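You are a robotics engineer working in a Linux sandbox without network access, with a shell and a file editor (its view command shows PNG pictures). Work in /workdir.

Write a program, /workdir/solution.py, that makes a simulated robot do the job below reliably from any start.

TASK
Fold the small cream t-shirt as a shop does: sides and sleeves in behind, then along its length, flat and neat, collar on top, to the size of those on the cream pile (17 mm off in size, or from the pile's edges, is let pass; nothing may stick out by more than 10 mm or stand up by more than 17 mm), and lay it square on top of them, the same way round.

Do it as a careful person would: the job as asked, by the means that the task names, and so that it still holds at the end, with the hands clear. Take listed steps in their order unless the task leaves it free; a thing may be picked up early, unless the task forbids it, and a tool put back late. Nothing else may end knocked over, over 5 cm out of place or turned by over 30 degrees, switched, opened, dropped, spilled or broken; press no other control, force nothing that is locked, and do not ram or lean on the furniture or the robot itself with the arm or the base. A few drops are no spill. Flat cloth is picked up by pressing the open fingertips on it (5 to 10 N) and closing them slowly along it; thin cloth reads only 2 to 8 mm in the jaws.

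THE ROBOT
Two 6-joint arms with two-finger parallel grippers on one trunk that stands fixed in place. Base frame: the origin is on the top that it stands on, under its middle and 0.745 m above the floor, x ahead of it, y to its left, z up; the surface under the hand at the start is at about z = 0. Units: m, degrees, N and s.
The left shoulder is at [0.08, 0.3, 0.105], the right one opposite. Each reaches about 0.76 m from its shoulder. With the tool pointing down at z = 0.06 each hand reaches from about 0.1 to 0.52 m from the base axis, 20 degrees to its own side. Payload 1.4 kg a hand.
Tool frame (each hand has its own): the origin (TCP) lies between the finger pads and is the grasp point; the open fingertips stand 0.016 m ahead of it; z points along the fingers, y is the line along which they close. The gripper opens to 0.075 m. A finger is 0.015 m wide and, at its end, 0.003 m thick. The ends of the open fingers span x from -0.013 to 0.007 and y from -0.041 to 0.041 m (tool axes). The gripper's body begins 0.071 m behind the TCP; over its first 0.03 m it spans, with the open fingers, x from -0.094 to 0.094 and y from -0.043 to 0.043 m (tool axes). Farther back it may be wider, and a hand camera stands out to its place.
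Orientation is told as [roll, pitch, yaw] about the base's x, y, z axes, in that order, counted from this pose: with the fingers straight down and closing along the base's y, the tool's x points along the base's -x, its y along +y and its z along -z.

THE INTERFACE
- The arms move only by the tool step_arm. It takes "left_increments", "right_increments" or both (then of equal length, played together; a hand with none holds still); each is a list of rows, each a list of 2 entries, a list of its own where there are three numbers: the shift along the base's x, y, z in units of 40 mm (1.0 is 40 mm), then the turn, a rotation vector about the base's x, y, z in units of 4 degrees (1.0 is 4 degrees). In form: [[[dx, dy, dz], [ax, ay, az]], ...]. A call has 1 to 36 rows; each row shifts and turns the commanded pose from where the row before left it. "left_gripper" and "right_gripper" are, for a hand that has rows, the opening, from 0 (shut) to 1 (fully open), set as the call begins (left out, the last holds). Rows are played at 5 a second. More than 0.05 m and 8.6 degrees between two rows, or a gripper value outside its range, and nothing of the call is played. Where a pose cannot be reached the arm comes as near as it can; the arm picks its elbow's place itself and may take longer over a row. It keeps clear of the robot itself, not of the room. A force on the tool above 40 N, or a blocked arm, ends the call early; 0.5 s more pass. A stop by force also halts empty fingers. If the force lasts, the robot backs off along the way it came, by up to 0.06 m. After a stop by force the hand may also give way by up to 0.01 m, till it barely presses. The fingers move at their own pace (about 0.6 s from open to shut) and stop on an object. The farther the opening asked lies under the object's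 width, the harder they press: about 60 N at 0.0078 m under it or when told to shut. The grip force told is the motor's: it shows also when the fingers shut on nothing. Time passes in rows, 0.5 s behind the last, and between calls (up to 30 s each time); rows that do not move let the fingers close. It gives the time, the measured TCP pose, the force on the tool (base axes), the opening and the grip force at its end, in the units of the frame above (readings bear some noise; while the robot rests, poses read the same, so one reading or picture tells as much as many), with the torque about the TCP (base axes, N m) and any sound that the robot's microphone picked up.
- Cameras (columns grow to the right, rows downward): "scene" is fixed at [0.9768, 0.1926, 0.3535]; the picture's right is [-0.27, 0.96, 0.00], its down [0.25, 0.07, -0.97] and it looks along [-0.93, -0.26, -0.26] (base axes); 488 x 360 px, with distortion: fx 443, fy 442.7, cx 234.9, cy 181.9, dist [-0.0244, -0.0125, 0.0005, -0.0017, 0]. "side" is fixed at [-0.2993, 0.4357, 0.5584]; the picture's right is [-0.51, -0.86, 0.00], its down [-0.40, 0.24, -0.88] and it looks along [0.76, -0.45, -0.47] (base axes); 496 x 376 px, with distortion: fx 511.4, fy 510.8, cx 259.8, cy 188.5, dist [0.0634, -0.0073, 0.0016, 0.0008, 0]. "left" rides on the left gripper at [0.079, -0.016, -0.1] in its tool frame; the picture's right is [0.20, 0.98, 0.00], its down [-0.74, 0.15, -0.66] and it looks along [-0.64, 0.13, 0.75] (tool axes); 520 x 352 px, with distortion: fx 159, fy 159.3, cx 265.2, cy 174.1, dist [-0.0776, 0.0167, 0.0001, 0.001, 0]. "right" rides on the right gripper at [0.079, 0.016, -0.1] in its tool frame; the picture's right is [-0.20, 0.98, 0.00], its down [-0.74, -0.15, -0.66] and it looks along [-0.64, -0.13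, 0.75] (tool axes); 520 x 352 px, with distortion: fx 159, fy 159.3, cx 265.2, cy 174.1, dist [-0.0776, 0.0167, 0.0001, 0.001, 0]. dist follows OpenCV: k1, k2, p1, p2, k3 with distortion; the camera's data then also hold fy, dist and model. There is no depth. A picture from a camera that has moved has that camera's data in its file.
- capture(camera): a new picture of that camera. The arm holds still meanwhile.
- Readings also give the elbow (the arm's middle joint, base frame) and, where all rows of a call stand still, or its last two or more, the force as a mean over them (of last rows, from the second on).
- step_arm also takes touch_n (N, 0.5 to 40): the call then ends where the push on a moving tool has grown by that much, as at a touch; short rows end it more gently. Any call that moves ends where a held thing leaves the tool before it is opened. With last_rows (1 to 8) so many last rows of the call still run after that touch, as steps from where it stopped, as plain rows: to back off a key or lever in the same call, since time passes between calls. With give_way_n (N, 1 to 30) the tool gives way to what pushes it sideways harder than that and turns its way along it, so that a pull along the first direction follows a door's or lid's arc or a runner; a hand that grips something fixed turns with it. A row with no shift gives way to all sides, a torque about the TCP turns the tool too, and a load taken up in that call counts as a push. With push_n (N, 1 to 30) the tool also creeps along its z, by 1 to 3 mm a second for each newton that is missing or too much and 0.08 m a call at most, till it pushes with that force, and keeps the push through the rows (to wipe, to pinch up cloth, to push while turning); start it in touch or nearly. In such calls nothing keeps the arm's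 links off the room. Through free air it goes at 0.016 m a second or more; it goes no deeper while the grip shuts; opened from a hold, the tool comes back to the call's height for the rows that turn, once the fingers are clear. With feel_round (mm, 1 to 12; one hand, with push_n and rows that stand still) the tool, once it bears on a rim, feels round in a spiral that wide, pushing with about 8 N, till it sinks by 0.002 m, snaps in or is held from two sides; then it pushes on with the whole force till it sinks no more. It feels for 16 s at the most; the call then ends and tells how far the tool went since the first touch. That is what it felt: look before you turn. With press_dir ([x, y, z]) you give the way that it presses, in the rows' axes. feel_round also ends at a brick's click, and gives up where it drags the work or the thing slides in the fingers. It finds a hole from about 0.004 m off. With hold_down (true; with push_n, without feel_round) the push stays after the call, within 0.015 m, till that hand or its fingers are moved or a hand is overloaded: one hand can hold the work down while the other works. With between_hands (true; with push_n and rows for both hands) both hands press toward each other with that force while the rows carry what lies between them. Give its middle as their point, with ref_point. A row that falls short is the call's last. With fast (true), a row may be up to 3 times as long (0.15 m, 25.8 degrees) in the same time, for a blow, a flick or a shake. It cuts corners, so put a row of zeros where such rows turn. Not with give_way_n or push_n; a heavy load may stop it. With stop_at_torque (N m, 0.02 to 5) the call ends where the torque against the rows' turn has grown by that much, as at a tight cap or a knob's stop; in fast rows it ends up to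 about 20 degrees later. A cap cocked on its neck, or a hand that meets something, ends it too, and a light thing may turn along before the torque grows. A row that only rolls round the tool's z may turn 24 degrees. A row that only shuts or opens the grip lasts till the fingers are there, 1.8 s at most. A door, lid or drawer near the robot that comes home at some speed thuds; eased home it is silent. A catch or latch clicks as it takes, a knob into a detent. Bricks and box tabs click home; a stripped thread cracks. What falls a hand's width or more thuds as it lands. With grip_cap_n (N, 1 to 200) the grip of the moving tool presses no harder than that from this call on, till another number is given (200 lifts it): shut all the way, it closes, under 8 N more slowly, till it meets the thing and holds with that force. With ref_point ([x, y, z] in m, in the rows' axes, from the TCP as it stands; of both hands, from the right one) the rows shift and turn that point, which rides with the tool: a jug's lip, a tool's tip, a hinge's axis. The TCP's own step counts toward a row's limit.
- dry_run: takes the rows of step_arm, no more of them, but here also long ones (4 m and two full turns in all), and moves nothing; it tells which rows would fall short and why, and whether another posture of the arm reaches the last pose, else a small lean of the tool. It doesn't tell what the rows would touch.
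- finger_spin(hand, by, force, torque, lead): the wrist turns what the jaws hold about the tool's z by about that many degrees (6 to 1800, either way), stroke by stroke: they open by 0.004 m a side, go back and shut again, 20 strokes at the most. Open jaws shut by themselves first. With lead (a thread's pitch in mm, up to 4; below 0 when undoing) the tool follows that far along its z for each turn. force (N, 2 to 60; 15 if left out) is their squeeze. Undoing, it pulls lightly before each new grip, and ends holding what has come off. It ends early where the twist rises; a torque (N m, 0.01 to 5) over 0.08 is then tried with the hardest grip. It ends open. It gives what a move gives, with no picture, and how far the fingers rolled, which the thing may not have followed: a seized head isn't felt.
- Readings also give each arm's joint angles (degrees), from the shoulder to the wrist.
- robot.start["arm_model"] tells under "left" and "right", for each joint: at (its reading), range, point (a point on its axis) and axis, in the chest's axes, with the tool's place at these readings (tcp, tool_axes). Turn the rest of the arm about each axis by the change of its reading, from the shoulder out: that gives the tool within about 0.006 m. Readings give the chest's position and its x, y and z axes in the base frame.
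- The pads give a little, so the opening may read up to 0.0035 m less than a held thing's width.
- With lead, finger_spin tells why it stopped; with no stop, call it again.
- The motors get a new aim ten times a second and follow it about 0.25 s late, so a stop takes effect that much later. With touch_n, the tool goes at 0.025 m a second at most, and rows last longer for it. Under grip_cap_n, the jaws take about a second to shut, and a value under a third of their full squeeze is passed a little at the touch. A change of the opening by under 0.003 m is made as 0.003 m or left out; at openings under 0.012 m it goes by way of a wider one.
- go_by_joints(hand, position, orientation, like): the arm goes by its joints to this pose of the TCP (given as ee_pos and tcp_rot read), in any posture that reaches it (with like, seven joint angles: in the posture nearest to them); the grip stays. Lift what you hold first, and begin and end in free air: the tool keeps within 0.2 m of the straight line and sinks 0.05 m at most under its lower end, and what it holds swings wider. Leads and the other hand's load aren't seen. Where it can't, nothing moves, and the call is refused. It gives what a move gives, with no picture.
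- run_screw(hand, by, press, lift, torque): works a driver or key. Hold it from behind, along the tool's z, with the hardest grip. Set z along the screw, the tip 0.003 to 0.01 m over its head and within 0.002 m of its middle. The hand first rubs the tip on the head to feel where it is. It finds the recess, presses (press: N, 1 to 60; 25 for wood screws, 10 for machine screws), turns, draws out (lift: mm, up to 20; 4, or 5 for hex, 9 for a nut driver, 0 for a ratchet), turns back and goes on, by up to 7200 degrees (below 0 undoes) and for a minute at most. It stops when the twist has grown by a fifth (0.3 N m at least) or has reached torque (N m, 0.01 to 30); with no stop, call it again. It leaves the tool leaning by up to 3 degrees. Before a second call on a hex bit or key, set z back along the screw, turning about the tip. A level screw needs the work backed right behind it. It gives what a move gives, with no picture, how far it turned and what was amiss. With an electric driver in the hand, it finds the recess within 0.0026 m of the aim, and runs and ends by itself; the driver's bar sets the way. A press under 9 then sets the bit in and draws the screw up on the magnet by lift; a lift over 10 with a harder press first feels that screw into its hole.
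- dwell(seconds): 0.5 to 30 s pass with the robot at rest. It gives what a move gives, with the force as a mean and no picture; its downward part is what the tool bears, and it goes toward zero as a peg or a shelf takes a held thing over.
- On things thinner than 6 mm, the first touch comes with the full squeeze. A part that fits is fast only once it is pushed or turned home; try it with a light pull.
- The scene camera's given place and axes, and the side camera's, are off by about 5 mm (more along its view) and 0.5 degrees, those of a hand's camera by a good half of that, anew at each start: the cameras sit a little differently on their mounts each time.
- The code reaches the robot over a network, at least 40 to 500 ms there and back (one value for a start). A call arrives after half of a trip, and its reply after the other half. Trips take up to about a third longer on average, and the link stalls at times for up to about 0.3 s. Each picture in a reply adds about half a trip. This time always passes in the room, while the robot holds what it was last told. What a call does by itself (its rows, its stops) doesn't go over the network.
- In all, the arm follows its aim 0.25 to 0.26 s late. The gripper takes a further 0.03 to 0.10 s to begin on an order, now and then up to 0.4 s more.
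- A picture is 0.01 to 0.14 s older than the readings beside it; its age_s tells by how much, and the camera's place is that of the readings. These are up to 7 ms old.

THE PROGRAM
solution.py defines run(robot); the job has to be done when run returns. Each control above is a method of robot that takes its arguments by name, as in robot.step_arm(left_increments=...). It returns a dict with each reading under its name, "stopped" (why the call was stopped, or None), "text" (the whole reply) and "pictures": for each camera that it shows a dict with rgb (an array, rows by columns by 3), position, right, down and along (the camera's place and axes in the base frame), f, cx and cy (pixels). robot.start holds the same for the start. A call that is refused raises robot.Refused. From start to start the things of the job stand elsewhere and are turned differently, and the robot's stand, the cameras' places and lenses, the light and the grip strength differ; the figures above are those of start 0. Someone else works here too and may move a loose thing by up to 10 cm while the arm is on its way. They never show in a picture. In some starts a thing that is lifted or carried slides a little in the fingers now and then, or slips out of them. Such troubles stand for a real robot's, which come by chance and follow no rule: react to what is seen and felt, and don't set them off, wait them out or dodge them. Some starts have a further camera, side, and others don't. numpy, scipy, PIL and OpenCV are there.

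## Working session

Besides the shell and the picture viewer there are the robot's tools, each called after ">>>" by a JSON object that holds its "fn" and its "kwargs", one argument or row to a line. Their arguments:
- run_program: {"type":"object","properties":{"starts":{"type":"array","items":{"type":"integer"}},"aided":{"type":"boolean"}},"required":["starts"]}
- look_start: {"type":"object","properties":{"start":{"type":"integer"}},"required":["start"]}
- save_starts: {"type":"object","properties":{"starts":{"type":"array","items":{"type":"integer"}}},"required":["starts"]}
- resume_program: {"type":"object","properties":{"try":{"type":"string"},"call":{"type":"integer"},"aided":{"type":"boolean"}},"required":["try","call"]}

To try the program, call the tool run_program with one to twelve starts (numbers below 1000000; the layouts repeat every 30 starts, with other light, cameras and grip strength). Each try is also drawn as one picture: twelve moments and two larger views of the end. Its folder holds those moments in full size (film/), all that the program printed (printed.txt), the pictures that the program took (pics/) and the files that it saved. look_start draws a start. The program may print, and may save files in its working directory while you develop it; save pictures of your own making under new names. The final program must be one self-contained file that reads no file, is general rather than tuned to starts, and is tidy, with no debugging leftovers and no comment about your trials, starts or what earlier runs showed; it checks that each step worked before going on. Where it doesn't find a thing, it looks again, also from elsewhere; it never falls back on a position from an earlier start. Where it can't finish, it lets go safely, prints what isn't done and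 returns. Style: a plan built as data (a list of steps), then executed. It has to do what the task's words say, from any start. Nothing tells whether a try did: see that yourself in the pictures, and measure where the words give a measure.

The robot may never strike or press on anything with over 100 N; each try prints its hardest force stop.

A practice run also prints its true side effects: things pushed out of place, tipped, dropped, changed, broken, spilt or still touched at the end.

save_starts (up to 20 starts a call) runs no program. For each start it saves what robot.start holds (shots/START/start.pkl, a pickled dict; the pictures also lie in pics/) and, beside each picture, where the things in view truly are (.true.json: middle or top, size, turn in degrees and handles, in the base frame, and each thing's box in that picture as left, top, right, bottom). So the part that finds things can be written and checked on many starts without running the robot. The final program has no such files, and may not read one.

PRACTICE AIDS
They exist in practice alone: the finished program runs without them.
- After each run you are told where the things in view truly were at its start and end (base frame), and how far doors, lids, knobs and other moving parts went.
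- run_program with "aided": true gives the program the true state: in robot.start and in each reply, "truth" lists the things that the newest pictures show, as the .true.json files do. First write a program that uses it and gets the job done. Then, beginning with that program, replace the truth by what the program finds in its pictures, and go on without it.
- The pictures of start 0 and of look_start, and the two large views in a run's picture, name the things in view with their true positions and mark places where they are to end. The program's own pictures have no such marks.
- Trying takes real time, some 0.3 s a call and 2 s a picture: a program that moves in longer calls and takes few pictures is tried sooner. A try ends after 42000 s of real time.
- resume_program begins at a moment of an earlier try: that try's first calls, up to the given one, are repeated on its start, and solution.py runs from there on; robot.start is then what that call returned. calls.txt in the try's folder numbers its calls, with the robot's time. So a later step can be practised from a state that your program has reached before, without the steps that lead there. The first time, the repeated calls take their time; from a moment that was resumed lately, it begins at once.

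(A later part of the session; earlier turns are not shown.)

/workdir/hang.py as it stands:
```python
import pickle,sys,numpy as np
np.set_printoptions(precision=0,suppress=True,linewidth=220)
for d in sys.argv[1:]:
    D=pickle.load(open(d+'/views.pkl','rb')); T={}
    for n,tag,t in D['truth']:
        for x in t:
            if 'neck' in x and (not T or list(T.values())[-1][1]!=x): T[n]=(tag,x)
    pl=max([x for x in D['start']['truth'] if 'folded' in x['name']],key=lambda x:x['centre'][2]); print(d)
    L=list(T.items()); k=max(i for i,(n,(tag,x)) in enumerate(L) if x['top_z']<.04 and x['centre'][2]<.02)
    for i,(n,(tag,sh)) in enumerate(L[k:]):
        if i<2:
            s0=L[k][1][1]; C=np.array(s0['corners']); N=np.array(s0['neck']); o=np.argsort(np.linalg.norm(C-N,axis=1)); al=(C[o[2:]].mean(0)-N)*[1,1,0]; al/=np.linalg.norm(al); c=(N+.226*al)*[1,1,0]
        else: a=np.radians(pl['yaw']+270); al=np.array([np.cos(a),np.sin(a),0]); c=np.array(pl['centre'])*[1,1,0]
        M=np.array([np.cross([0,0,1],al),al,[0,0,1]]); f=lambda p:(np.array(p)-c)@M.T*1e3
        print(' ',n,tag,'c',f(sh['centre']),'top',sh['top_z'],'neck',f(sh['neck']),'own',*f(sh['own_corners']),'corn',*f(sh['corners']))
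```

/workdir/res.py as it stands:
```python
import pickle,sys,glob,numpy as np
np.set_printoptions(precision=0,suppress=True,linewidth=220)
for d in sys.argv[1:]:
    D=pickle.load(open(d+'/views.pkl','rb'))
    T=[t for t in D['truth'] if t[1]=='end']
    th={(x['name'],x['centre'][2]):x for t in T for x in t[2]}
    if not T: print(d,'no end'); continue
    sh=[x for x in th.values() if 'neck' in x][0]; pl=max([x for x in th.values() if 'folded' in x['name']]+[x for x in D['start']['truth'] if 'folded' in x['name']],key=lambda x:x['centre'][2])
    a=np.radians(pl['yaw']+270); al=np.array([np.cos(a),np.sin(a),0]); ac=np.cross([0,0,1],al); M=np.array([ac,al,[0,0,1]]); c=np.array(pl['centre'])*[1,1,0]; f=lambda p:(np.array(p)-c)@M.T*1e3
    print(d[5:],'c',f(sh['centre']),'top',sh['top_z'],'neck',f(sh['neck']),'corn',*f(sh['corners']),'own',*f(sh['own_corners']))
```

>>> {"fn": "run_program", "kwargs": {
  "starts": [1,31,61,91,9,39,69,99,12,42,72,102],
  "aided": true
}}

```text
start 1: the program ran to its end; ended at 182 s after 114 calls; force stops 0; side effects: none; picture: runs/013_start1/film.png
truly, at the start (base frame, m): small cream t-shirt middle [0.431, -0.182, 0.002], its own corners (two of the hem, then the upper outer ends) [[0.222, 0.012, 0.002], [0.181, -0.318, 0.002], [0.513, -0.446, 0.003], [0.576, 0.054, 0.003]], the middle of its top edge [0.632, -0.207, 0.002], 100% lying open; folded cream t-shirt middle [0.364, 0.249, 0.031], turned -106.0 degrees; folded cream t-shirt middle [0.36, 0.242, 0.01], turned -109.0 degrees; paper offcut middle [0.28, -0.63, 0.015], its own corners [[0.223, -0.595, 0.015], [0.218, -0.655, 0.015], [0.337, -0.665, 0.015], [0.342, -0.605, 0.015]], 100% lying open
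truly, at the end (base frame, m): small cream t-shirt middle [0.37, 0.245, 0.052], its own corners (two of the hem, then the upper outer ends) [[0.442, 0.228, 0.05], [0.378, 0.129, 0.039], [0.467, 0.164, 0.033], [0.437, 0.217, 0.046]], the middle of its top edge [0.491, 0.257, 0.03], 33% lying open; folded cream t-shirt middle [0.364, 0.249, 0.031], turned -106.0 degrees; folded cream t-shirt middle [0.36, 0.242, 0.01], turned -109.0 degrees

start 31: the program ran to its end; ended at 152 s after 120 calls; force stops 0; side effects: none; picture: runs/013_start31/film.png
truly, at the start (base frame, m): small cream t-shirt middle [0.431, -0.182, 0.002], its own corners (two of the hem, then the upper outer ends) [[0.222, 0.012, 0.002], [0.181, -0.318, 0.002], [0.513, -0.446, 0.003], [0.576, 0.054, 0.003]], the middle of its top edge [0.632, -0.207, 0.002], 100% lying open; folded cream t-shirt middle [0.364, 0.249, 0.031], turned -106.0 degrees; folded cream t-shirt middle [0.36, 0.242, 0.01], turned -109.0 degrees
truly, at the end (base frame, m): small cream t-shirt middle [0.43, 0.289, 0.048], its own corners (two of the hem, then the upper outer ends) [[0.487, 0.314, 0.037], [0.385, 0.179, 0.045], [0.512, 0.151, 0.002], [0.486, 0.282, 0.055]], the middle of its top edge [0.496, 0.276, 0.024], 25% lying open; folded cream t-shirt middle [0.364, 0.249, 0.031], turned -106.0 degrees; folded cream t-shirt middle [0.36, 0.242, 0.01], turned -109.0 degrees

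start 61: the program ran to its end; ended at 124 s after 110 calls; force stops 0; side effects: none; picture: runs/013_start61/film.png
truly, at the start (base frame, m): small cream t-shirt middle [0.431, -0.182, 0.002], its own corners (two of the hem, then the upper outer ends) [[0.222, 0.012, 0.002], [0.181, -0.318, 0.002], [0.513, -0.446, 0.003], [0.576, 0.054, 0.003]], the middle of its top edge [0.632, -0.207, 0.002], 100% lying open; folded cream t-shirt middle [0.364, 0.249, 0.031], turned -106.0 degrees; folded cream t-shirt middle [0.36, 0.242, 0.01], turned -109.0 degrees; paper offcut middle [0.28, -0.63, 0.015], its own corners [[0.223, -0.595, 0.015], [0.218, -0.655, 0.015], [0.337, -0.665, 0.015], [0.342, -0.605, 0.015]], 100% lying open
truly, at the end (base frame, m): small cream t-shirt middle [0.377, 0.245, 0.051], its own corners (two of the hem, then the upper outer ends) [[0.462, 0.266, 0.052], [0.442, 0.168, 0.046], [0.464, 0.196, 0.033], [0.447, 0.239, 0.048]], the middle of its top edge [0.489, 0.24, 0.028], 33% lying open; folded cream t-shirt middle [0.359, 0.247, 0.031], turned -108.0 degrees; folded cream t-shirt middle [0.355, 0.241, 0.01], turned -111.0 degrees
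truly, parts that move: desk fan vanes turns from 0 (shut) to 180 (open) degrees: 0 at the start, 0 to 0 on the way, 0 at the end

start 91: the program ran to its end; ended at 138 s after 110 calls; force stops 0; side effects: none; picture: runs/013_start91/film.png
truly, at the start (base frame, m): small cream t-shirt middle [0.431, -0.182, 0.002], its own corners (two of the hem, then the upper outer ends) [[0.222, 0.012, 0.002], [0.181, -0.318, 0.002], [0.513, -0.446, 0.003], [0.576, 0.054, 0.003]], the middle of its top edge [0.632, -0.207, 0.002], 100% lying open; folded cream t-shirt middle [0.364, 0.249, 0.031], turned -106.0 degrees; folded cream t-shirt middle [0.36, 0.242, 0.01], turned -109.0 degrees; paper offcut middle [0.28, -0.63, 0.015], its own corners [[0.223, -0.595, 0.015], [0.218, -0.655, 0.015], [0.337, -0.665, 0.015], [0.342, -0.605, 0.015]], 100% lying open
truly, at the end (base frame, m): small cream t-shirt middle [0.379, 0.257, 0.051], its own corners (two of the hem, then the upper outer ends) [[0.488, 0.312, 0.043], [0.435, 0.176, 0.046], [0.461, 0.258, 0.05], [0.473, 0.283, 0.051]], the middle of its top edge [0.484, 0.24, 0.029], 32% lying open; folded cream t-shirt middle [0.357, 0.248, 0.031], turned -110.0 degrees; folded cream t-shirt middle [0.354, 0.243, 0.01], turned -111.0 degrees
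truly, parts that move: desk fan vanes turns from 0 (shut) to 180 (open) degrees: 0 at the start, 0 to 0 on the way, 0 at the end

start 9: the program ran to its end; ended at 125 s after 111 calls; force stops 0; side effects: none; picture: runs/013_start9/film.png
truly, at the start (base frame, m): small cream t-shirt middle [0.396, -0.146, 0.002], its own corners (two of the hem, then the upper outer ends) [[0.183, 0.044, 0.002], [0.148, -0.287, 0.002], [0.483, -0.408, 0.003], [0.537, 0.093, 0.003]], the middle of its top edge [0.598, -0.167, 0.002], 100% lying open; folded cream t-shirt middle [0.305, 0.273, 0.031], turned -83.0 degrees; folded cream t-shirt middle [0.307, 0.269, 0.01], turned -85.0 degrees; paper offcut middle [0.28, -0.58, 0.015], its own corners [[0.223, -0.545, 0.015], [0.218, -0.605, 0.015], [0.337, -0.615, 0.015], [0.342, -0.555, 0.015]], 100% lying open; desk fan middle [0.702, -0.595, 0.215], turned -20.0 degrees
truly, at the end (base frame, m): small cream t-shirt middle [0.313, 0.275, 0.051], its own corners (two of the hem, then the upper outer ends) [[0.388, 0.324, 0.052], [0.397, 0.179, 0.04], [0.399, 0.275, 0.043], [0.384, 0.303, 0.048]], the middle of its top edge [0.425, 0.299, 0.033], 33% lying open; folded cream t-shirt middle [0.305, 0.273, 0.031], turned -83.0 degrees; folded cream t-shirt middle [0.307, 0.269, 0.01], turned -85.0 degrees
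truly, parts that move: desk fan vanes turns from 0 (shut) to 180 (open) degrees: 0 at the start, 0 to 0 on the way, 0 at the end

start 39: the program ran to its end; ended at 191 s after 120 calls; force stops 0; side effects: none; picture: runs/013_start39/film.png
truly, at the start (base frame, m): small cream t-shirt middle [0.396, -0.146, 0.002], its own corners (two of the hem, then the upper outer ends) [[0.183, 0.044, 0.002], [0.148, -0.287, 0.002], [0.483, -0.408, 0.003], [0.537, 0.093, 0.003]], the middle of its top edge [0.598, -0.167, 0.002], 100% lying open; folded cream t-shirt middle [0.305, 0.273, 0.031], turned -83.0 degrees; folded cream t-shirt middle [0.307, 0.269, 0.01], turned -85.0 degrees; paper offcut middle [0.28, -0.58, 0.015], its own corners [[0.223, -0.545, 0.015], [0.218, -0.605, 0.015], [0.337, -0.615, 0.015], [0.342, -0.555, 0.015]], 100% lying open; desk fan middle [0.702, -0.595, 0.215], turned -20.0 degrees
truly, at the end (base frame, m): small cream t-shirt middle [0.361, 0.319, 0.044], its own corners (two of the hem, then the upper outer ends) [[0.388, 0.395, 0.016], [0.425, 0.213, 0.013], [0.512, 0.212, 0.001], [0.395, 0.356, 0.047]], the middle of its top edge [0.421, 0.373, 0.001], 30% lying open; folded cream t-shirt middle [0.304, 0.273, 0.031], turned -82.0 degrees; folded cream t-shirt middle [0.307, 0.269, 0.01], turned -85.0 degrees
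truly, parts that move: desk fan vanes turns from 0 (shut) to 180 (open) degrees: 0 at the start, 0 to 0 on the way, 0 at the end

start 69: the program ran to its end; ended at 153 s after 111 calls; force stops 0; side effects: none; picture: runs/013_start69/film.png
truly, at the start (base frame, m): small cream t-shirt middle [0.396, -0.146, 0.002], its own corners (two of the hem, then the upper outer ends) [[0.183, 0.044, 0.002], [0.148, -0.287, 0.002], [0.483, -0.408, 0.003], [0.537, 0.093, 0.003]], the middle of its top edge [0.598, -0.167, 0.002], 100% lying open; folded cream t-shirt middle [0.305, 0.273, 0.031], turned -83.0 degrees; folded cream t-shirt middle [0.307, 0.269, 0.01], turned -85.0 degrees; paper offcut middle [0.28, -0.58, 0.015], its own corners [[0.223, -0.545, 0.015], [0.218, -0.605, 0.015], [0.337, -0.615, 0.015], [0.342, -0.555, 0.015]], 100% lying open; desk fan middle [0.702, -0.595, 0.215], turned -20.0 degrees
truly, at the end (base frame, m): small cream t-shirt middle [0.31, 0.272, 0.053], its own corners (two of the hem, then the upper outer ends) [[0.392, 0.331, 0.045], [0.396, 0.233, 0.046], [0.401, 0.279, 0.036], [0.358, 0.26, 0.046]], the middle of its top edge [0.408, 0.291, 0.026], 29% lying open; folded cream t-shirt middle [0.275, 0.268, 0.031], turned -84.0 degrees; folded cream t-shirt middle [0.294, 0.265, 0.01], turned -87.0 degrees
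truly, parts that move: desk fan vanes turns from 0 (shut) to 180 (open) degrees: 0 at the start, 0 to 0 on the way, 0 at the end

start 99: the program ran to its end; ended at 150 s after 110 calls; force stops 0; side effects: none; picture: runs/013_start99/film.png
truly, at the start (base frame, m): small cream t-shirt middle [0.396, -0.146, 0.002], its own corners (two of the hem, then the upper outer ends) [[0.183, 0.044, 0.002], [0.148, -0.287, 0.002], [0.483, -0.408, 0.003], [0.537, 0.093, 0.003]], the middle of its top edge [0.598, -0.167, 0.002], 100% lying open; folded cream t-shirt middle [0.305, 0.273, 0.031], turned -83.0 degrees; folded cream t-shirt middle [0.307, 0.269, 0.01], turned -85.0 degrees; paper offcut middle [0.28, -0.58, 0.015], its own corners [[0.223, -0.545, 0.015], [0.218, -0.605, 0.015], [0.337, -0.615, 0.015], [0.342, -0.555, 0.015]], 100% lying open; desk fan middle [0.702, -0.595, 0.215], turned -20.0 degrees
truly, at the end (base frame, m): small cream t-shirt middle [0.306, 0.284, 0.054], its own corners (two of the hem, then the upper outer ends) [[0.376, 0.376, 0.045], [0.378, 0.221, 0.046], [0.393, 0.305, 0.043], [0.383, 0.329, 0.048]], the middle of its top edge [0.42, 0.312, 0.038], 31% lying open; folded cream t-shirt middle [0.305, 0.273, 0.031], turned -83.0 degrees; folded cream t-shirt middle [0.307, 0.269, 0.01], turned -85.0 degrees
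truly, parts that move: desk fan vanes turns from 0 (shut) to 180 (open) degrees: 0 at the start, 0 to 0 on the way, 0 at the end

start 12: the program ran to its end; ended at 166 s after 117 calls; force stops 0; side effects: none; picture: runs/013_start12/film.png
truly, at the start (base frame, m): small cream t-shirt middle [0.319, 0.065, 0.002], its own corners (two of the hem, then the upper outer ends) [[0.552, -0.1, 0.002], [0.549, 0.233, 0.002], [0.202, 0.316, 0.003], [0.206, -0.188, 0.003]], the middle of its top edge [0.116, 0.064, 0.002], 100% lying open; folded cream t-shirt middle [0.375, -0.373, 0.031], turned 98.0 degrees; folded cream t-shirt middle [0.373, -0.37, 0.01], turned 96.0 degrees; paper offcut middle [0.37, 0.53, 0.015], its own corners [[0.427, 0.495, 0.015], [0.432, 0.555, 0.015], [0.313, 0.565, 0.015], [0.308, 0.505, 0.015]], 100% lying open; blank watercolour sheet middle [0.355, 0.68, 0.015], its own corners [[0.445, 0.625, 0.015], [0.439, 0.744, 0.015], [0.265, 0.735, 0.015], [0.271, 0.616, 0.015]], 100% lying open
truly, at the end (base frame, m): small cream t-shirt middle [0.37, -0.379, 0.049], its own corners (two of the hem, then the upper outer ends) [[0.308, -0.459, 0.053], [0.283, -0.283, 0.02], [0.257, -0.301, 0.02], [0.303, -0.429, 0.048]], the middle of its top edge [0.265, -0.44, 0.044], 37% lying open; folded cream t-shirt middle [0.375, -0.373, 0.031], turned 98.0 degrees; folded cream t-shirt middle [0.373, -0.37, 0.01], turned 96.0 degrees

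start 42: the program ran to its end; ended at 193 s after 117 calls; force stops 0; side effects: none; picture: runs/013_start42/film.png
truly, at the start (base frame, m): small cream t-shirt middle [0.319, 0.065, 0.002], its own corners (two of the hem, then the upper outer ends) [[0.552, -0.1, 0.002], [0.549, 0.233, 0.002], [0.202, 0.316, 0.003], [0.206, -0.188, 0.003]], the middle of its top edge [0.116, 0.064, 0.002], 100% lying open; folded cream t-shirt middle [0.375, -0.373, 0.031], turned 98.0 degrees; folded cream t-shirt middle [0.373, -0.37, 0.01], turned 96.0 degrees; paper offcut middle [0.37, 0.53, 0.015], its own corners [[0.427, 0.495, 0.015], [0.432, 0.555, 0.015], [0.313, 0.565, 0.015], [0.308, 0.505, 0.015]], 100% lying open; blank watercolour sheet middle [0.355, 0.68, 0.015], its own corners [[0.445, 0.625, 0.015], [0.439, 0.744, 0.015], [0.265, 0.735, 0.015], [0.271, 0.616, 0.015]], 100% lying open
truly, at the end (base frame, m): small cream t-shirt middle [0.347, -0.447, 0.045], its own corners (two of the hem, then the upper outer ends) [[0.343, -0.51, 0.007], [0.33, -0.363, 0.043], [0.191, -0.386, 0.002], [0.298, -0.48, 0.032]], the middle of its top edge [0.285, -0.455, 0.009], 28% lying open; folded cream t-shirt middle [0.375, -0.373, 0.031], turned 98.0 degrees; folded cream t-shirt middle [0.373, -0.37, 0.01], turned 96.0 degrees

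start 72: the program ran to its end; ended at 163 s after 114 calls; force stops 0; side effects: none; picture: runs/013_start72/film.png
truly, at the start (base frame, m): small cream t-shirt middle [0.319, 0.065, 0.002], its own corners (two of the hem, then the upper outer ends) [[0.552, -0.1, 0.002], [0.549, 0.233, 0.002], [0.202, 0.316, 0.003], [0.206, -0.188, 0.003]], the middle of its top edge [0.116, 0.064, 0.002], 100% lying open; folded cream t-shirt middle [0.375, -0.373, 0.031], turned 98.0 degrees; folded cream t-shirt middle [0.373, -0.37, 0.01], turned 96.0 degrees; paper offcut middle [0.37, 0.53, 0.015], its own corners [[0.427, 0.495, 0.015], [0.432, 0.555, 0.015], [0.313, 0.565, 0.015], [0.308, 0.505, 0.015]], 100% lying open; blank watercolour sheet middle [0.355, 0.68, 0.015], its own corners [[0.445, 0.625, 0.015], [0.439, 0.744, 0.015], [0.265, 0.735, 0.015], [0.271, 0.616, 0.015]], 100% lying open
truly, at the end (base frame, m): small cream t-shirt middle [0.383, -0.397, 0.054], its own corners (two of the hem, then the upper outer ends) [[0.334, -0.502, 0.003], [0.34, -0.408, 0.047], [0.287, -0.387, 0.043], [0.298, -0.462, 0.045]], the middle of its top edge [0.264, -0.418, 0.045], 33% lying open; folded cream t-shirt middle [0.375, -0.373, 0.031], turned 98.0 degrees; folded cream t-shirt middle [0.373, -0.37, 0.01], turned 96.0 degrees

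start 102: the program ran to its end; ended at 138 s after 114 calls; force stops 0; side effects: none; picture: runs/013_start102/film.png
truly, at the start (base frame, m): small cream t-shirt middle [0.319, 0.065, 0.002], its own corners (two of the hem, then the upper outer ends) [[0.552, -0.1, 0.002], [0.549, 0.233, 0.002], [0.202, 0.316, 0.003], [0.206, -0.188, 0.003]], the middle of its top edge [0.116, 0.064, 0.002], 100% lying open; folded cream t-shirt middle [0.375, -0.373, 0.031], turned 98.0 degrees; folded cream t-shirt middle [0.373, -0.37, 0.01], turned 96.0 degrees; paper offcut middle [0.37, 0.53, 0.015], its own corners [[0.427, 0.495, 0.015], [0.432, 0.555, 0.015], [0.313, 0.565, 0.015], [0.308, 0.505, 0.015]], 100% lying open; blank watercolour sheet middle [0.355, 0.68, 0.015], its own corners [[0.445, 0.625, 0.015], [0.439, 0.744, 0.015], [0.265, 0.735, 0.015], [0.271, 0.616, 0.015]], 100% lying open
truly, at the end (base frame, m): small cream t-shirt middle [0.378, -0.383, 0.053], its own corners (two of the hem, then the upper outer ends) [[0.335, -0.48, 0.006], [0.318, -0.338, 0.061], [0.299, -0.399, 0.043], [0.298, -0.479, 0.034]], the middle of its top edge [0.253, -0.391, 0.037], 34% lying open; folded cream t-shirt middle [0.375, -0.373, 0.031], turned 98.0 degrees; folded cream t-shirt middle [0.373, -0.37, 0.01], turned 96.0 degrees
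```

```bash
cd /workdir && export OMP_NUM_THREADS=1 OPENBLAS_NUM_THREADS=1 && python res.py runs/013_start{1,31,61,91,9,39,69,99,12,42,72,102} && for s in 1 31 61 91 9 39 69 99 12 42 72 102; do echo -n "$s: "; grep "open=0.0 " runs/013_start$s/log.txt | sed 's/.*gap//; s/Fz.*//' | tr '\n' ' '; grep -c CUT runs/013_start$s/log.txt; done; grep -h CUT runs/013_*/log.txt | cut -c1-330; python crop.py v/a.jpg 6 320 013s1:end:-1 013s61:end:-1 013s91:end:-1 013s9:end:-1 013s69:end:-1 013s99:end:-1 013s12:end:-1 013s72:end:-1 013s102:end:-1
```

```text
013_start1 c [ 2. -7. 52.] top 0.076 neck [ -43. -120.   30.] corn [-122.  -98.   27.] [-74. 104.  55.] [ 63. 104.  63.] [ 111. -111.   33.] own [ -1. -81.  50.] [111. -47.  39.] [  53. -122.   33.] [ 11. -79.  46.]
013_start31 c [-57. -52.  48.] top 0.092 neck [ -62. -119.   24.] corn [   8. -185.   10.] [-171.  -77.    8.] [-72.  93.  54.] [ 61. -39.  45.] own [ -96. -100.   37.] [ 61. -39.  45.] [  53. -169.    2.] [ -65. -108.   55.]
013_start61 c [ -4. -18.  51.] top 0.079 neck [ -34. -126.   28.] corn [-133.  -85.   17.] [-79.  98.  53.] [93. 80. 50.] [ 106. -123.   29.] own [-50. -92.  52.] [  49. -103.   46.] [  16. -116.   33.] [-20. -86.  48.]
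013_start91 c [-16. -18.  51.] top 0.072 neck [ -36. -122.   29.] corn [-132.  -93.   31.] [-82.  98.  59.] [87. 79. 53.] [  79. -136.   49.] own [-105. -101.   43.] [ 41. -98.  46.] [-45. -94.  50.] [-73. -97.  51.]
013_start9 c [-1. -8. 51.] top 0.073 neck [ -11. -122.   33.] corn [ 118. -107.   47.] [-123.  -98.   32.] [-83. 101.  51.] [82. 98. 56.] own [-41. -89.  52.] [105. -80.  40.] [  9. -94.  43.] [-20. -82.  48.]
013_start39 c [-38. -63.  44.] top 0.087 neck [ -83. -130.    1.] corn [  89. -197.    1.] [-174.  -81.    8.] [-82.  87.  58.] [  90. -127.   55.] own [-109. -100.   16.] [  76. -111.   13.] [  89. -197.    1.] [ -70. -102.   47.]
013_start69 c [ -0. -35.  53.] top 0.073 neck [  -9. -135.   26.] corn [ 116. -135.   49.] [-107. -130.   39.] [-83.  70.  54.] [75. 71. 55.] own [ -50. -123.   45.] [  47. -117.   46.] [   2. -126.   36.] [ 17. -82.  46.]
013_start99 c [-11.  -2.  54.] top 0.079 neck [ -25. -119.   38.] corn [ 104. -109.   42.] [-120.  -92.   35.] [-85. 101.  59.] [ 71. 106.  53.] own [-94. -83.  45.] [ 61. -66.  46.] [-21. -91.  43.] [-46. -84.  48.]
013_start12 c [-5. -6. 49.] top 0.072 neck [ -51. -118.   44.] corn [ 124. -107.   29.] [-144.  -74.   26.] [-85. 112.  63.] [95. 79. 50.] own [-76. -78.  53.] [102. -79.  20.] [  88. -107.   20.] [-45. -79.  48.]
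013_start42 c [-69. -38.  45.] top 0.084 neck [ -69. -101.    9.] corn [-108. -169.   15.] [-162.  -38.   14.] [-48. 100.  79.] [  25. -182.    3.] own [-131.  -51.    7.] [ 16. -43.  43.] [  13. -184.    2.] [-95. -91.  32.]
013_start72 c [-25.   5.  54.] top 0.097 neck [ -29. -116.   45.] corn [100. -98.  50.] [ -68. -119.   41.] [-96.  98.  59.] [ 84. 105.  48.] own [-122.  -59.    3.] [-30. -40.  47.] [ -2. -89.  43.] [-77. -89.  45.]
013_start102 c [-10.   2.  53.] top 0.077 neck [  -1. -123.   37.] corn [ 106. -110.   53.] [-130.  -80.   22.] [-84.  99.  57.] [ 87. 103.  64.] own [-100.  -55.    6.] [ 43. -52.  61.] [-15. -79.  43.] [-94. -91.  34.]
1:  [2.9 3.6]   [4.4 5. ]   [5.9 3.1]  0
31:  [3. 3.]   [5.6 3. ]   [4.4 0. ]  0
61:  [3.  3.5]   [2.7 3.2]   [6.2 4.9]  0
91:  [3.4 3.5]   [3.  3.5]   [4.6 3.8]  0
9:  [2.9 3.9]   [3.1 3.4]   [4.9 4.4]  0
39:  [3. 3.]   [3.3 4.1]   [4.8 1.9]  1
69:  [2.9 3.2]   [2.9 2.9]   [6.5 5. ]  0
99:  [3. 6.]   [3.6 3.8]   [4.4 3.6]  0
12:  [2.9 3.3]   [2.9 3.9]   [2.3 5. ]  4
42:  [3.4 5. ]   [2.9 3.5]   [0.  3.8]  2
72:  [2.7 3.4]   [2.  4.1]   [3.8 3.4]  0
102:  [3.4 4.6]   [2.9 2.9]   [3.6 4.6]  0
t119 w1332 n4 tips [337.7  98.9  22.6] [346.6 -48.8  24.2] gap [50. 50.] Fz 0.1 0.9 CUT None right hand out of reach, approached as far as the arm can: row 2 (row 2: the arm would meet the other arm; short by 0.004 m and 1.0 degrees)
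t132 w1510 n14 tips [343.3 100.4  25.5] [349.1 -50.4   9.7] gap [2.2 5. ] Fz 0.7 1.0 CUT stopped in row 3 (right hand): the arm was blocked (forearm on the other arm); the commanded pose is now the measured one stops so far: 1 / stopped in row 3 (right hand): the arm was blocked (forearm on the other arm); the commanded pose is 
t134 w1533 n13 tips [343.9 100.5  25. ] [347.3 -48.8   9.5] gap [2.2 5. ] Fz 0.1 0.4 CUT None left hand out of reach, approached as far as the arm can: row 1 (row 1: the arm would meet the other arm; short by 0.006 m and 0.0 degrees) / stops so far: 1
t136 w1560 n13 tips [343.9 100.5  25.1] [347.  -48.6   9.6] gap [2.2 5. ] Fz -0.1 0.4 CUT stopped in row 1 (left hand): the arm was blocked (arm near the other arm); the commanded pose is now the measured one stops so far: 2 / stopped in row 1 (left hand): the arm was blocked (arm near the other arm); the commanded pose is now t
t163 w1845 n21 tips [413.8 204.1 264.3] [401.8  27.1 270.1] gap [4.8 0. ] Fz 0.9 -0.5 CUT stopped in row 9 (right hand): the held thing left the tool; the commanded pose is now the measured one stopped in row 9 (right hand): the held thing left the tool; the commanded pose is now the measured one
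t154 w1562 n14 tips [350.4 105.3  27.4] [356.2 -62.4  21.1] gap [0.  3.8] Fz -0.7 -0.7 CUT None left hand out of reach, approached as far as the arm can: row 2 (row 2: the arm would meet the other arm; short by 0.011 m and 0.0 degrees)
t156 w1591 n13 tips [352.  103.5  44.2] [354.  -60.3  46.4] gap [0.  3.8] Fz -1.6 0.6 CUT None left hand out of reach, approached as far as the arm can: row 2 (row 2: the arm would meet the other arm; short by 0.011 m and 1.0 degrees)
```

View /workdir/v/a.jpg

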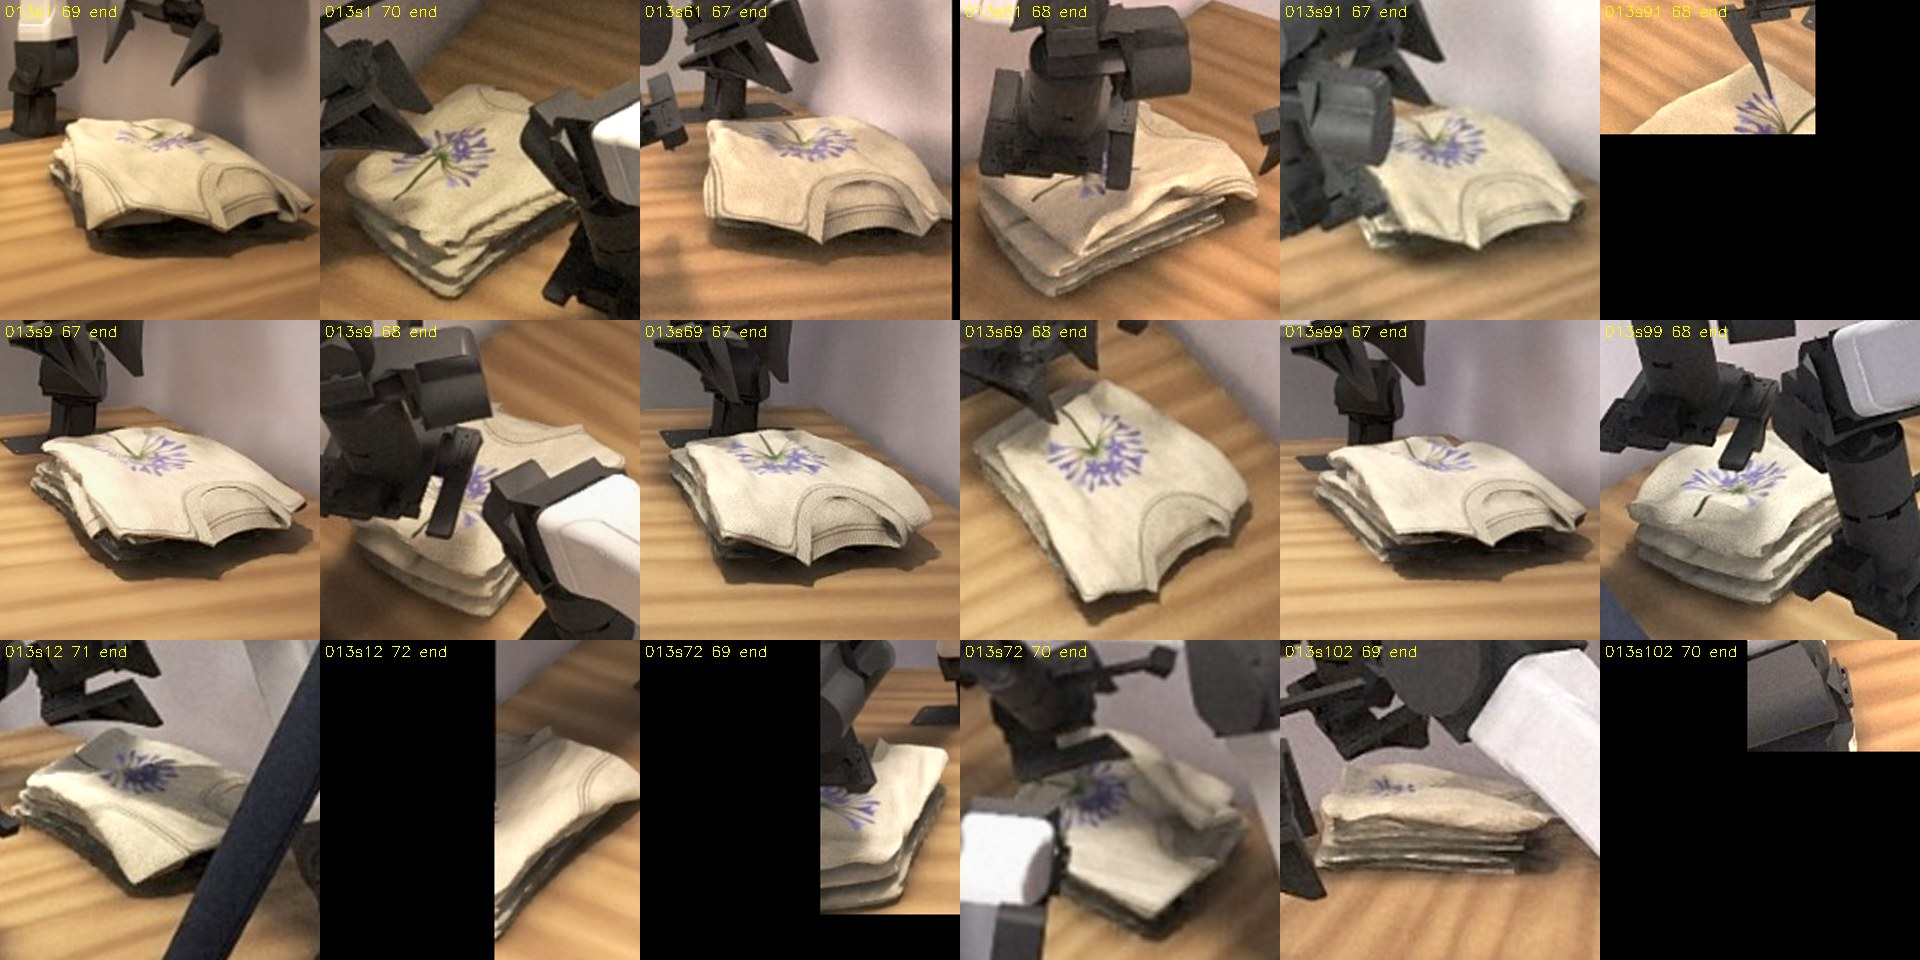

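```bash
cd /workdir && export OMP_NUM_THREADS=1 OPENBLAS_NUM_THREADS=1 && which gcc g++ cc clang; python -c "import numba" 2>&1 | tail -1; python hang.py runs/013_start{1,61,91,9,69} | awk '!/ (58|60|62|64|56) /' | cut -c1-190; python crop.py v/a.jpg 6 320 013s1:fold:-1:scene 013s1:held:-4 013s61:fold:-1:scene 013s61:held:-4 013s9:fold:-1:scene 013s9:held:-4 013s69:fold:-1:scene 013s69:held:-4 013s99:fold:-1:scene 013s99:held:-4 013s102:fold:-1:scene 013s72:held:-4
```

```text
ModuleNotFoundError: No module named 'numba'
runs/013_start1
  39 gone c [  2. -33.   8.] top 0.024 neck [  -0. -226.    2.] own [ -3. 195.   2.] [ 14. 194.   2.] [ -34. -162.    5.] [  64. -157.    1.] corn [ -87. -216.   16.] [-81. 198.   8.] [ 81. 
  57 held c [-15.   8. 121.] top 0.243 neck [-69.  -4.   8.] own [-32.  21.  39.] [59. 53. 50.] [-3. 34.  7.] [-13.  19.  44.] corn [-88. -80.  45.] [-107.  -28.   56.] [35. 99. 82.] [ 62. -
  59 held c [  -8. -161.  162.] top 0.286 neck [ -71. -157.   54.] own [ -27. -147.   81.] [  76. -140.   87.] [  30. -145.   39.] [  -9. -160.   85.] corn [-106. -224.   95.] [ -79. -129.  
  61 held c [ -1. -40.  51.] top 0.088 neck [ -54. -119.   13.] own [  -9. -115.   48.] [108. -85.  41.] [  39. -131.    1.] [   4. -113.   44.] corn [-122. -122.   15.] [-77.  58.  67.] [73
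  63 held c [ 2. -7. 52.] top 0.08 neck [ -43. -120.   31.] own [ -1. -80.  49.] [112. -46.  40.] [  53. -122.   33.] [ 11. -78.  46.] corn [-123.  -98.   30.] [-77.  91.  54.] [74. 93. 48.]
  65 gone c [ 2. -7. 52.] top 0.076 neck [ -43. -120.   30.] own [ -1. -81.  50.] [111. -47.  39.] [  53. -122.   33.] [ 11. -79.  46.] corn [-122.  -98.   27.] [-74. 104.  55.] [ 63. 104.  
runs/013_start61
  37 gone c [ -5. -32.   7.] top 0.023 neck [   0. -226.    2.] own [-15. 192.   2.] [  6. 193.   2.] [ -51. -162.    5.] [  32. -160.    1.] corn [-106. -209.   10.] [-81. 200.   9.] [ 81. 
  55 held c [-11.  -1. 125.] top 0.241 neck [-31. -12.  16.] own [-35.   6.  39.] [43. 14. 32.] [ 4.  5. 18.] [-11.   8.  59.] corn [-114.  -74.   53.] [-89.  21.  39.] [83. 46. 44.] [ 93. -
  57 held c [   1. -166.  167.] top 0.283 neck [ -21. -173.   60.] own [ -30. -151.   81.] [  44. -157.   72.] [  20. -163.   61.] [  -2. -155.  101.] corn [-113. -217.   98.] [ -81. -126.  
  59 held c [-11. -44.  50.] top 0.087 neck [ -44. -141.   20.] own [ -60. -116.   49.] [  38. -125.   34.] [   5. -126.   20.] [ -31. -111.   48.] corn [-139. -105.    8.] [-92.  61.  68.] 
  61 held c [ -3. -18.  51.] top 0.08 neck [ -30. -124.   30.] own [-48. -92.  52.] [  51. -102.   46.] [  17. -115.   35.] [-18. -85.  48.] corn [-133.  -87.   21.] [-92.  83.  56.] [93. 72
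  63 gone c [  0. -14.  51.] top 0.079 neck [ -26. -123.   28.] own [-43. -90.  52.] [ 56. -97.  46.] [  23. -111.   33.] [-13. -83.  48.] corn [-126.  -85.   17.] [-80. 100.  54.] [94. 88. 
runs/013_start91
  37 gone c [ -3. -32.   7.] top 0.027 neck [  -0. -226.    2.] own [-14. 196.   2.] [  2. 192.   2.] [ -45. -164.    5.] [  39. -156.    1.] corn [-106. -208.    5.] [-82. 201.   4.] [ 82. 
  55 held c [-16.   2. 129.] top 0.246 neck [-31. -12.  15.] own [-55.   6.  28.] [35. 19. 41.] [-37.   1.  52.] [-26.  16.  52.] corn [-109.  -74.   51.] [-92.  25.  82.] [39. 69. 63.] [ 81
  57 held c [  -5. -159.  164.] top 0.277 neck [ -19. -178.   50.] own [ -69. -155.   62.] [  48. -143.   76.] [ -19. -161.   87.] [ -34. -157.   81.] corn [-112. -217.   85.] [-125. -165.  
  59 held c [-13. -41.  52.] top 0.079 neck [ -24. -136.   14.] own [ -95. -127.   29.] [  49. -114.   43.] [ -38. -116.   41.] [ -64. -121.   40.] corn [-124. -121.   27.] [-93.  54.  51.] 
  61 held c [-15. -17.  52.] top 0.075 neck [ -32. -123.   31.] own [-102. -103.   47.] [ 42. -96.  47.] [-43. -94.  51.] [-70. -98.  53.] corn [-130.  -95.   38.] [-96.  80.  48.] [91. 68. 
  63 gone c [-12. -12.  51.] top 0.072 neck [ -24. -118.   29.] own [ -95. -102.   43.] [ 51. -88.  46.] [-35. -91.  50.] [-63. -95.  51.] corn [-122.  -95.   31.] [-86.  99.  59.] [84. 91. 
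runs/013_start9
  37 gone c [ -3. -32.   7.] top 0.022 neck [   0. -226.    2.] own [-17. 191.   2.] [ 13. 194.   1.] [ -45. -161.    5.] [  19. -149.    1.] corn [-109. -204.    1.] [-84. 200.   6.] [ 84. 
  55 held c [-22.  -1. 125.] top 0.242 neck [-44. -29.   9.] own [-52.  -0.  40.] [65. 28. 33.] [-17.  -7.  37.] [-39. -12.  56.] corn [-144.  -66.   53.] [-99.  28.  43.] [64. 71. 51.] [ 72
  57 held c [  -3. -164.  165.] top 0.281 neck [ -24. -188.   50.] own [ -41. -152.   78.] [  85. -164.   69.] [   4. -164.   76.] [ -24. -159.   94.] corn [  99. -212.   63.] [-132. -201.  
  59 held c [ -6. -36.  51.] top 0.086 neck [ -26. -130.   16.] own [ -54. -111.   50.] [  94. -113.   33.] [  -3. -116.   39.] [ -33. -107.   49.] corn [ 102. -146.   41.] [-132. -109.   19
  61 held c [-1. -8. 51.] top 0.076 neck [ -11. -122.   33.] own [-41. -89.  52.] [105. -80.  41.] [ 10. -93.  43.] [-20. -82.  48.] corn [ 118. -107.   48.] [-124.  -98.   34.] [-81.  85.  
  63 gone c [-1. -8. 51.] top 0.073 neck [ -11. -122.   33.] own [-41. -89.  52.] [105. -80.  40.] [  9. -94.  43.] [-20. -82.  48.] corn [ 118. -107.   47.] [-123.  -98.   32.] [-83. 101.  
runs/013_start69
  37 gone c [ -3. -34.   8.] top 0.024 neck [  -0. -226.    2.] own [-17. 192.   2.] [  8. 191.   2.] [ -44. -161.    5.] [  30. -148.    1.] corn [ -97. -214.    9.] [-84. 198.   3.] [ 84. 
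  55 held c [-17.  -4. 128.] top 0.241 neck [-33. -46.  21.] own [-63.  -1.  33.] [21. 18. 37.] [-31. -16.  39.] [ 2. 10. 80.] corn [-114.  -54.   40.] [-102.   16.   40.] [59. 59. 50.] [ 73
  57 held c [  -2. -164.  169.] top 0.281 neck [ -20. -194.   60.] own [ -50. -153.   74.] [  31. -153.   76.] [  -6. -175.   77.] [  16. -158.  117.] corn [  96. -203.   81.] [-107. -193.  
  59 held c [ -3. -35.  50.] top 0.085 neck [ -16. -118.    7.] own [ -56. -111.   27.] [  37. -106.   24.] [  -9. -109.   19.] [ 12. -83.  46.] corn [ 102. -137.   22.] [-111. -112.   17.] 
  61 held c [ 2. -6. 53.] top 0.077 neck [  -5. -104.   27.] own [-47. -92.  46.] [ 51. -84.  47.] [  6. -95.  37.] [ 19. -51.  47.] corn [ 120. -101.   50.] [-102. -102.   41.] [-85.  84.  
  63 gone c [ 2. -5. 53.] top 0.073 neck [  -5. -104.   26.] own [-47. -93.  45.] [ 51. -85.  46.] [  6. -96.  36.] [ 19. -51.  46.] corn [ 119. -102.   49.] [-103. -101.   39.] [-83.  99.  which: no gcc in (/usr/local/sbin:/usr/local/bin:/usr/sbin:/usr/bin:/sbin:/bin)
which: no g++ in (/usr/local/sbin:/usr/local/bin:/usr/sbin:/usr/bin:/sbin:/bin)
which: no cc in (/usr/local/sbin:/usr/local/bin:/usr/sbin:/usr/bin:/sbin:/bin)
which: no clang in (/usr/local/sbin:/usr/local/bin:/usr/sbin:/usr/bin:/sbin:/bin)
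```

View /workdir/v/a.jpg

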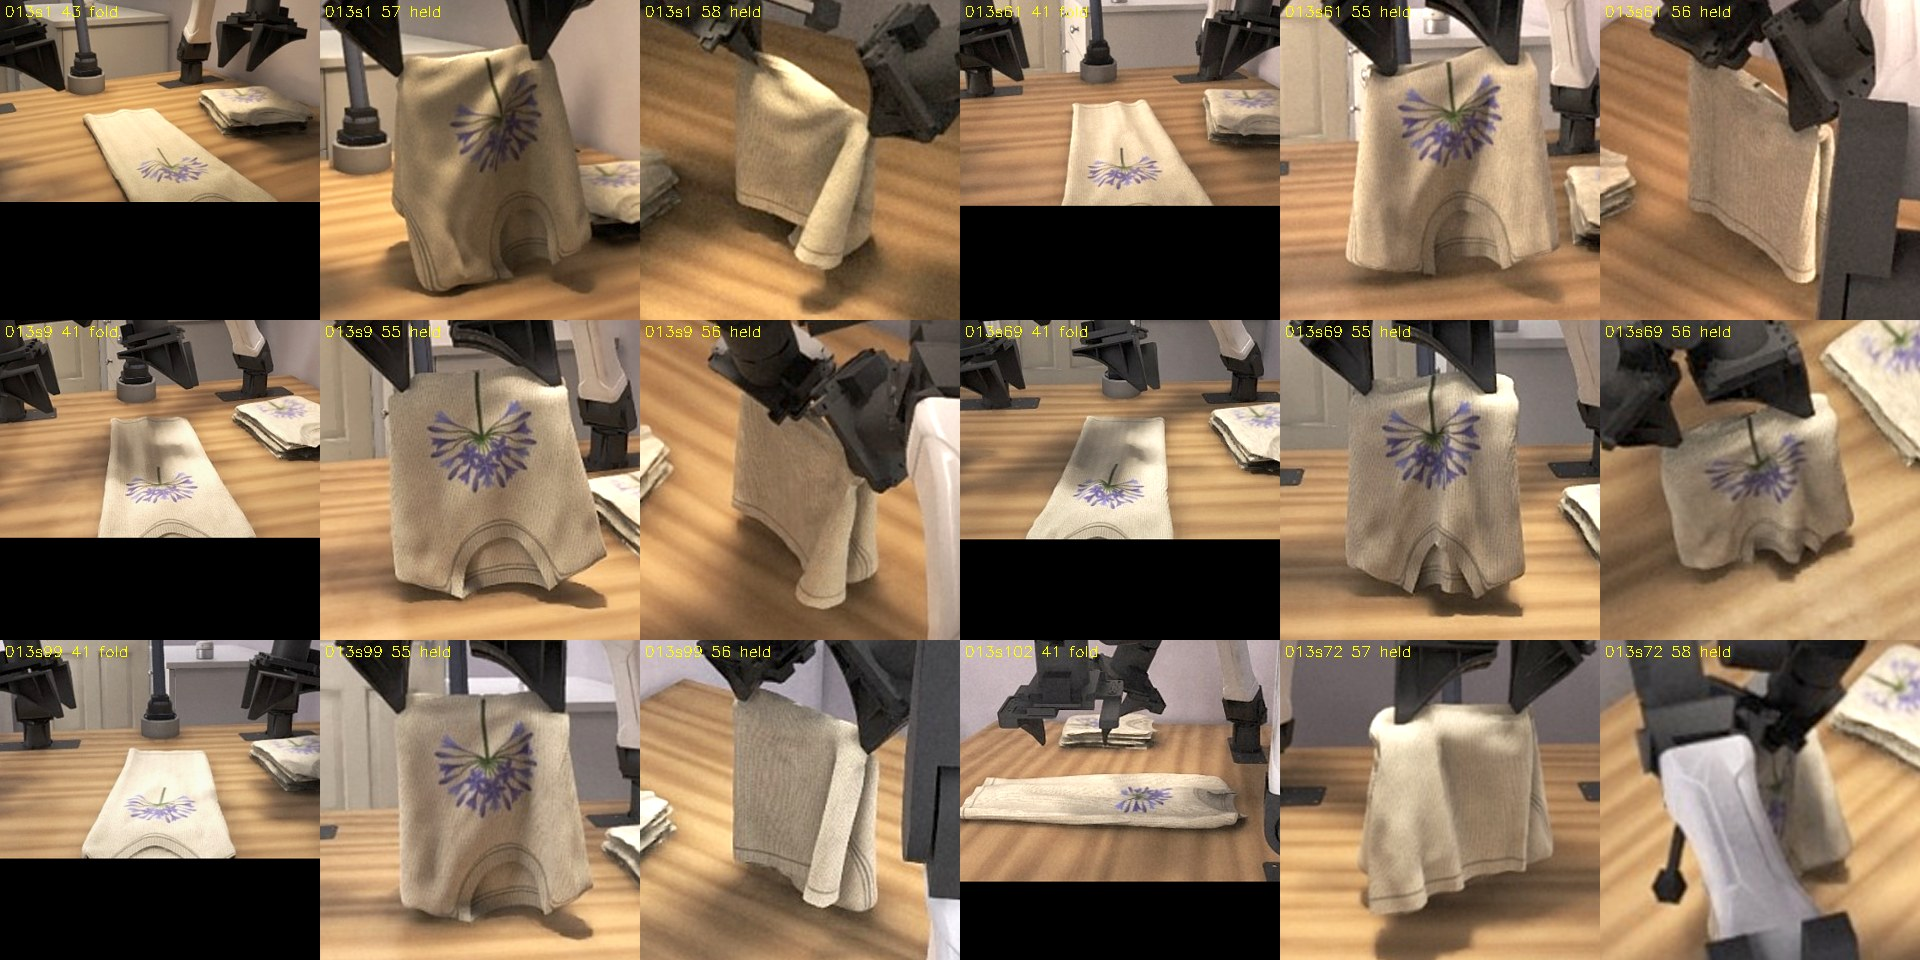

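```bash
cd /workdir && export OMP_NUM_THREADS=1 OPENBLAS_NUM_THREADS=1 && sed -n '/fold the shirt along/,$p' runs/013_start1/log.txt | cut -c1-200 | grep -v "^ *fit" | tail -22; sed -n '/fold the shirt along/,$p' runs/013_start1/log.txt | grep "^ *fit" | cut -c1-230 | tail -4; sed -n '/fold the shirt along/,$p' runs/013_start69/log.txt | cut -c1-200 | grep -v "^ *fit" | tail -12
```

```text
      miss [-0.1 -2.4  6.7] [-1.4  0.4  7. ] dq [0.7 1.1]
t132 w1428 n5 tips [440.5  34.7  27.1] [ 420.1 -107.7   36.4] gap [50.  49.7] Fz -0.3 1.1 
      miss [-0.8  3.8 -5.8] [0.1 0.2 3.4] dq [0.5 0.7]
t135 w1437 n4 tips [441.8  31.   17.5] [ 419.6 -108.4   16.5] gap [50.  49.7] Fz 0.4 -0.1 
      miss [0.5 0.5 1.5] [-0.7  0.1  0.5] dq [0.2 0.2]
t139 w1484 n8 push=7.0 tips [445.   30.2  -0.3] [ 424.7 -101.2    8.9] gap [50.  49.7] Fz 4.5 5.9 
t147 w1636 n6 push=7.0 open=0.0 tips [446.4  27.8  -1.3] [429.5 -98.8   7.8] gap [5.9 3.1] Fz 7.5 8.6 
t149 w1667 n3 tips [444.6  28.4   8.1] [ 424.4 -100.6    9.1] gap [5.9 3. ] Fz -0.8 1.0 
t153 w1715 n14 tips [446.8  42.3 222.8] [407.2 -98.4 221.5] gap [5.9 2.9] Fz -1.5 -1.4 
      miss [-4.3  1.7 -9. ] [-13.   -5.7 -14. ] dq [0.9 2.7]
t158 w1766 n18 tips [538.3 268.6 268.3] [500.4 133.6 258.7] gap [5.8 2.8] Fz -2.5 -1.4 
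      miss [-1.4  0.5  3.1] [-2.6 -2.9  1.7] dq [1.8 1.1]
t164 w1835 n20 tips [340.1 327.4  68.5] [304.  197.5  62.1] gap [5.8 2.8] Fz 0.9 1.2 
      miss [ 5.1 -1.4  3.5] [ 7.2  0.2 -3.2] dq [1.2 1. ]
t168 w1882 n7 tips [307.7 337.5  56.6] [262.8 208.   63.6] gap [5.8 2.8] Fz 2.6 0.7 
      miss [ 6.4 -0.7  1.1] [-0.4  1.3  8.8] dq [0.8 1.1]
t171 w1919 n3 open=0.028 tips [299.  338.7  53.9] [260.2 208.7  62.7] gap [27.7 27.7] Fz 1.4 -0.5 
t173 w1937 n6 tips [292.8 337.3 134.7] [231.3 187.6 119.4] gap [27.7 27.7] Fz -0.2 -0.9 
      miss [-0.3  0.   1.3] [-0.5  0.9 -7.5] dq [0.3 0.9]
== check the result
t179 w1941 n17 open=0.075 tips [325.3 264.1 132.6] [311.2   0.6  67.6] gap [75. 75.] Fz 0.5 -0.1 
      miss [ 0.7  0.7 -2. ] [-3.7 -1.3 -1.5] dq [0.3 0.8]
   fit53 l [91.5] tip own [-69.6 224.2] z16.3 marks 1 shirt [654.7 -68.6 172.1] [-10.7  -2.1  -9.4   5.7  95.8  75.5   1.5  94.4  84.2  -5.4] pile [371.1 247.1 163.9  -4.9]
   fit54 r [38.] tip own [ 71.6 228.1] z15.9 marks 0 shirt [654.7 -68.6 172.1] [-10.7  -2.1  -9.4   5.7  95.8  75.5   1.5  94.4  84.2  -5.4] pile [371.1 247.1 163.9  -4.9]
   fit55 l [97.6] tip own [-68.5 222. ] z-0.7 marks 1 shirt [654.7 -68.5 172.1] [-10.5  -2.8  -9.4   6.1  95.8  75.7   1.5  95.   83.9  -6. ] pile [371.1 247.1 163.9  -4.8]
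   fit56 r [40.] tip own [ 64. 224.] z8.3 marks 0 shirt [654.7 -68.5 172.1] [-10.5  -2.8  -9.4   6.1  95.8  75.7   1.5  95.   83.9  -6. ] pile [371.1 247.1 163.9  -4.8]
t132 w1636 n21 tips [442.1 356.4 266.4] [451.5 234.9 257.3] gap [6.1 4.7] Fz -0.8 -0.7 
      miss [1.1 3.2 2. ] [-2.8 -3.1  1. ] dq [0.6 1.7]
t138 w1737 n21 tips [231.7 327.7  68.3] [254.1 212.5  66.8] gap [6.1 4.7] Fz 0.3 1.1 
      miss [4.1 2.6 4.2] [10.6  2.7  2.4] dq [0.8 1.6]
t141 w1800 n7 tips [206.1 323.3  58.8] [214.8 211.2  64.6] gap [6.1 4.7] Fz 3.8 1.9 
      miss [13.1  3.1  4.6] [ 5.9  6.1 10.3] dq [2.  2.5]
t144 w1842 n3 open=0.028 tips [193.9 322.   55.5] [205.8 208.6  58.9] gap [28.4 27.7] Fz 2.0 0.8 
t146 w1859 n7 tips [183.6 315.9 133.8] [186.2 175.3 115.7] gap [28.1 27.7] Fz -0.6 -1.0 
      miss [-3.7 -2.5 -1. ] [-2.4 -2.8 -8.7] dq [0.9 1.4]
== check the result
t150 w1863 n14 open=0.075 tips [231.9 256.1 132.8] [233.6  -4.7  67. ] gap [74.9 74.5] Fz 1.5 -0.4 
      miss [-0.3 -0.4 -4.6] [-3.7 -4.4 -2.3] dq [1.7 1.2]
```

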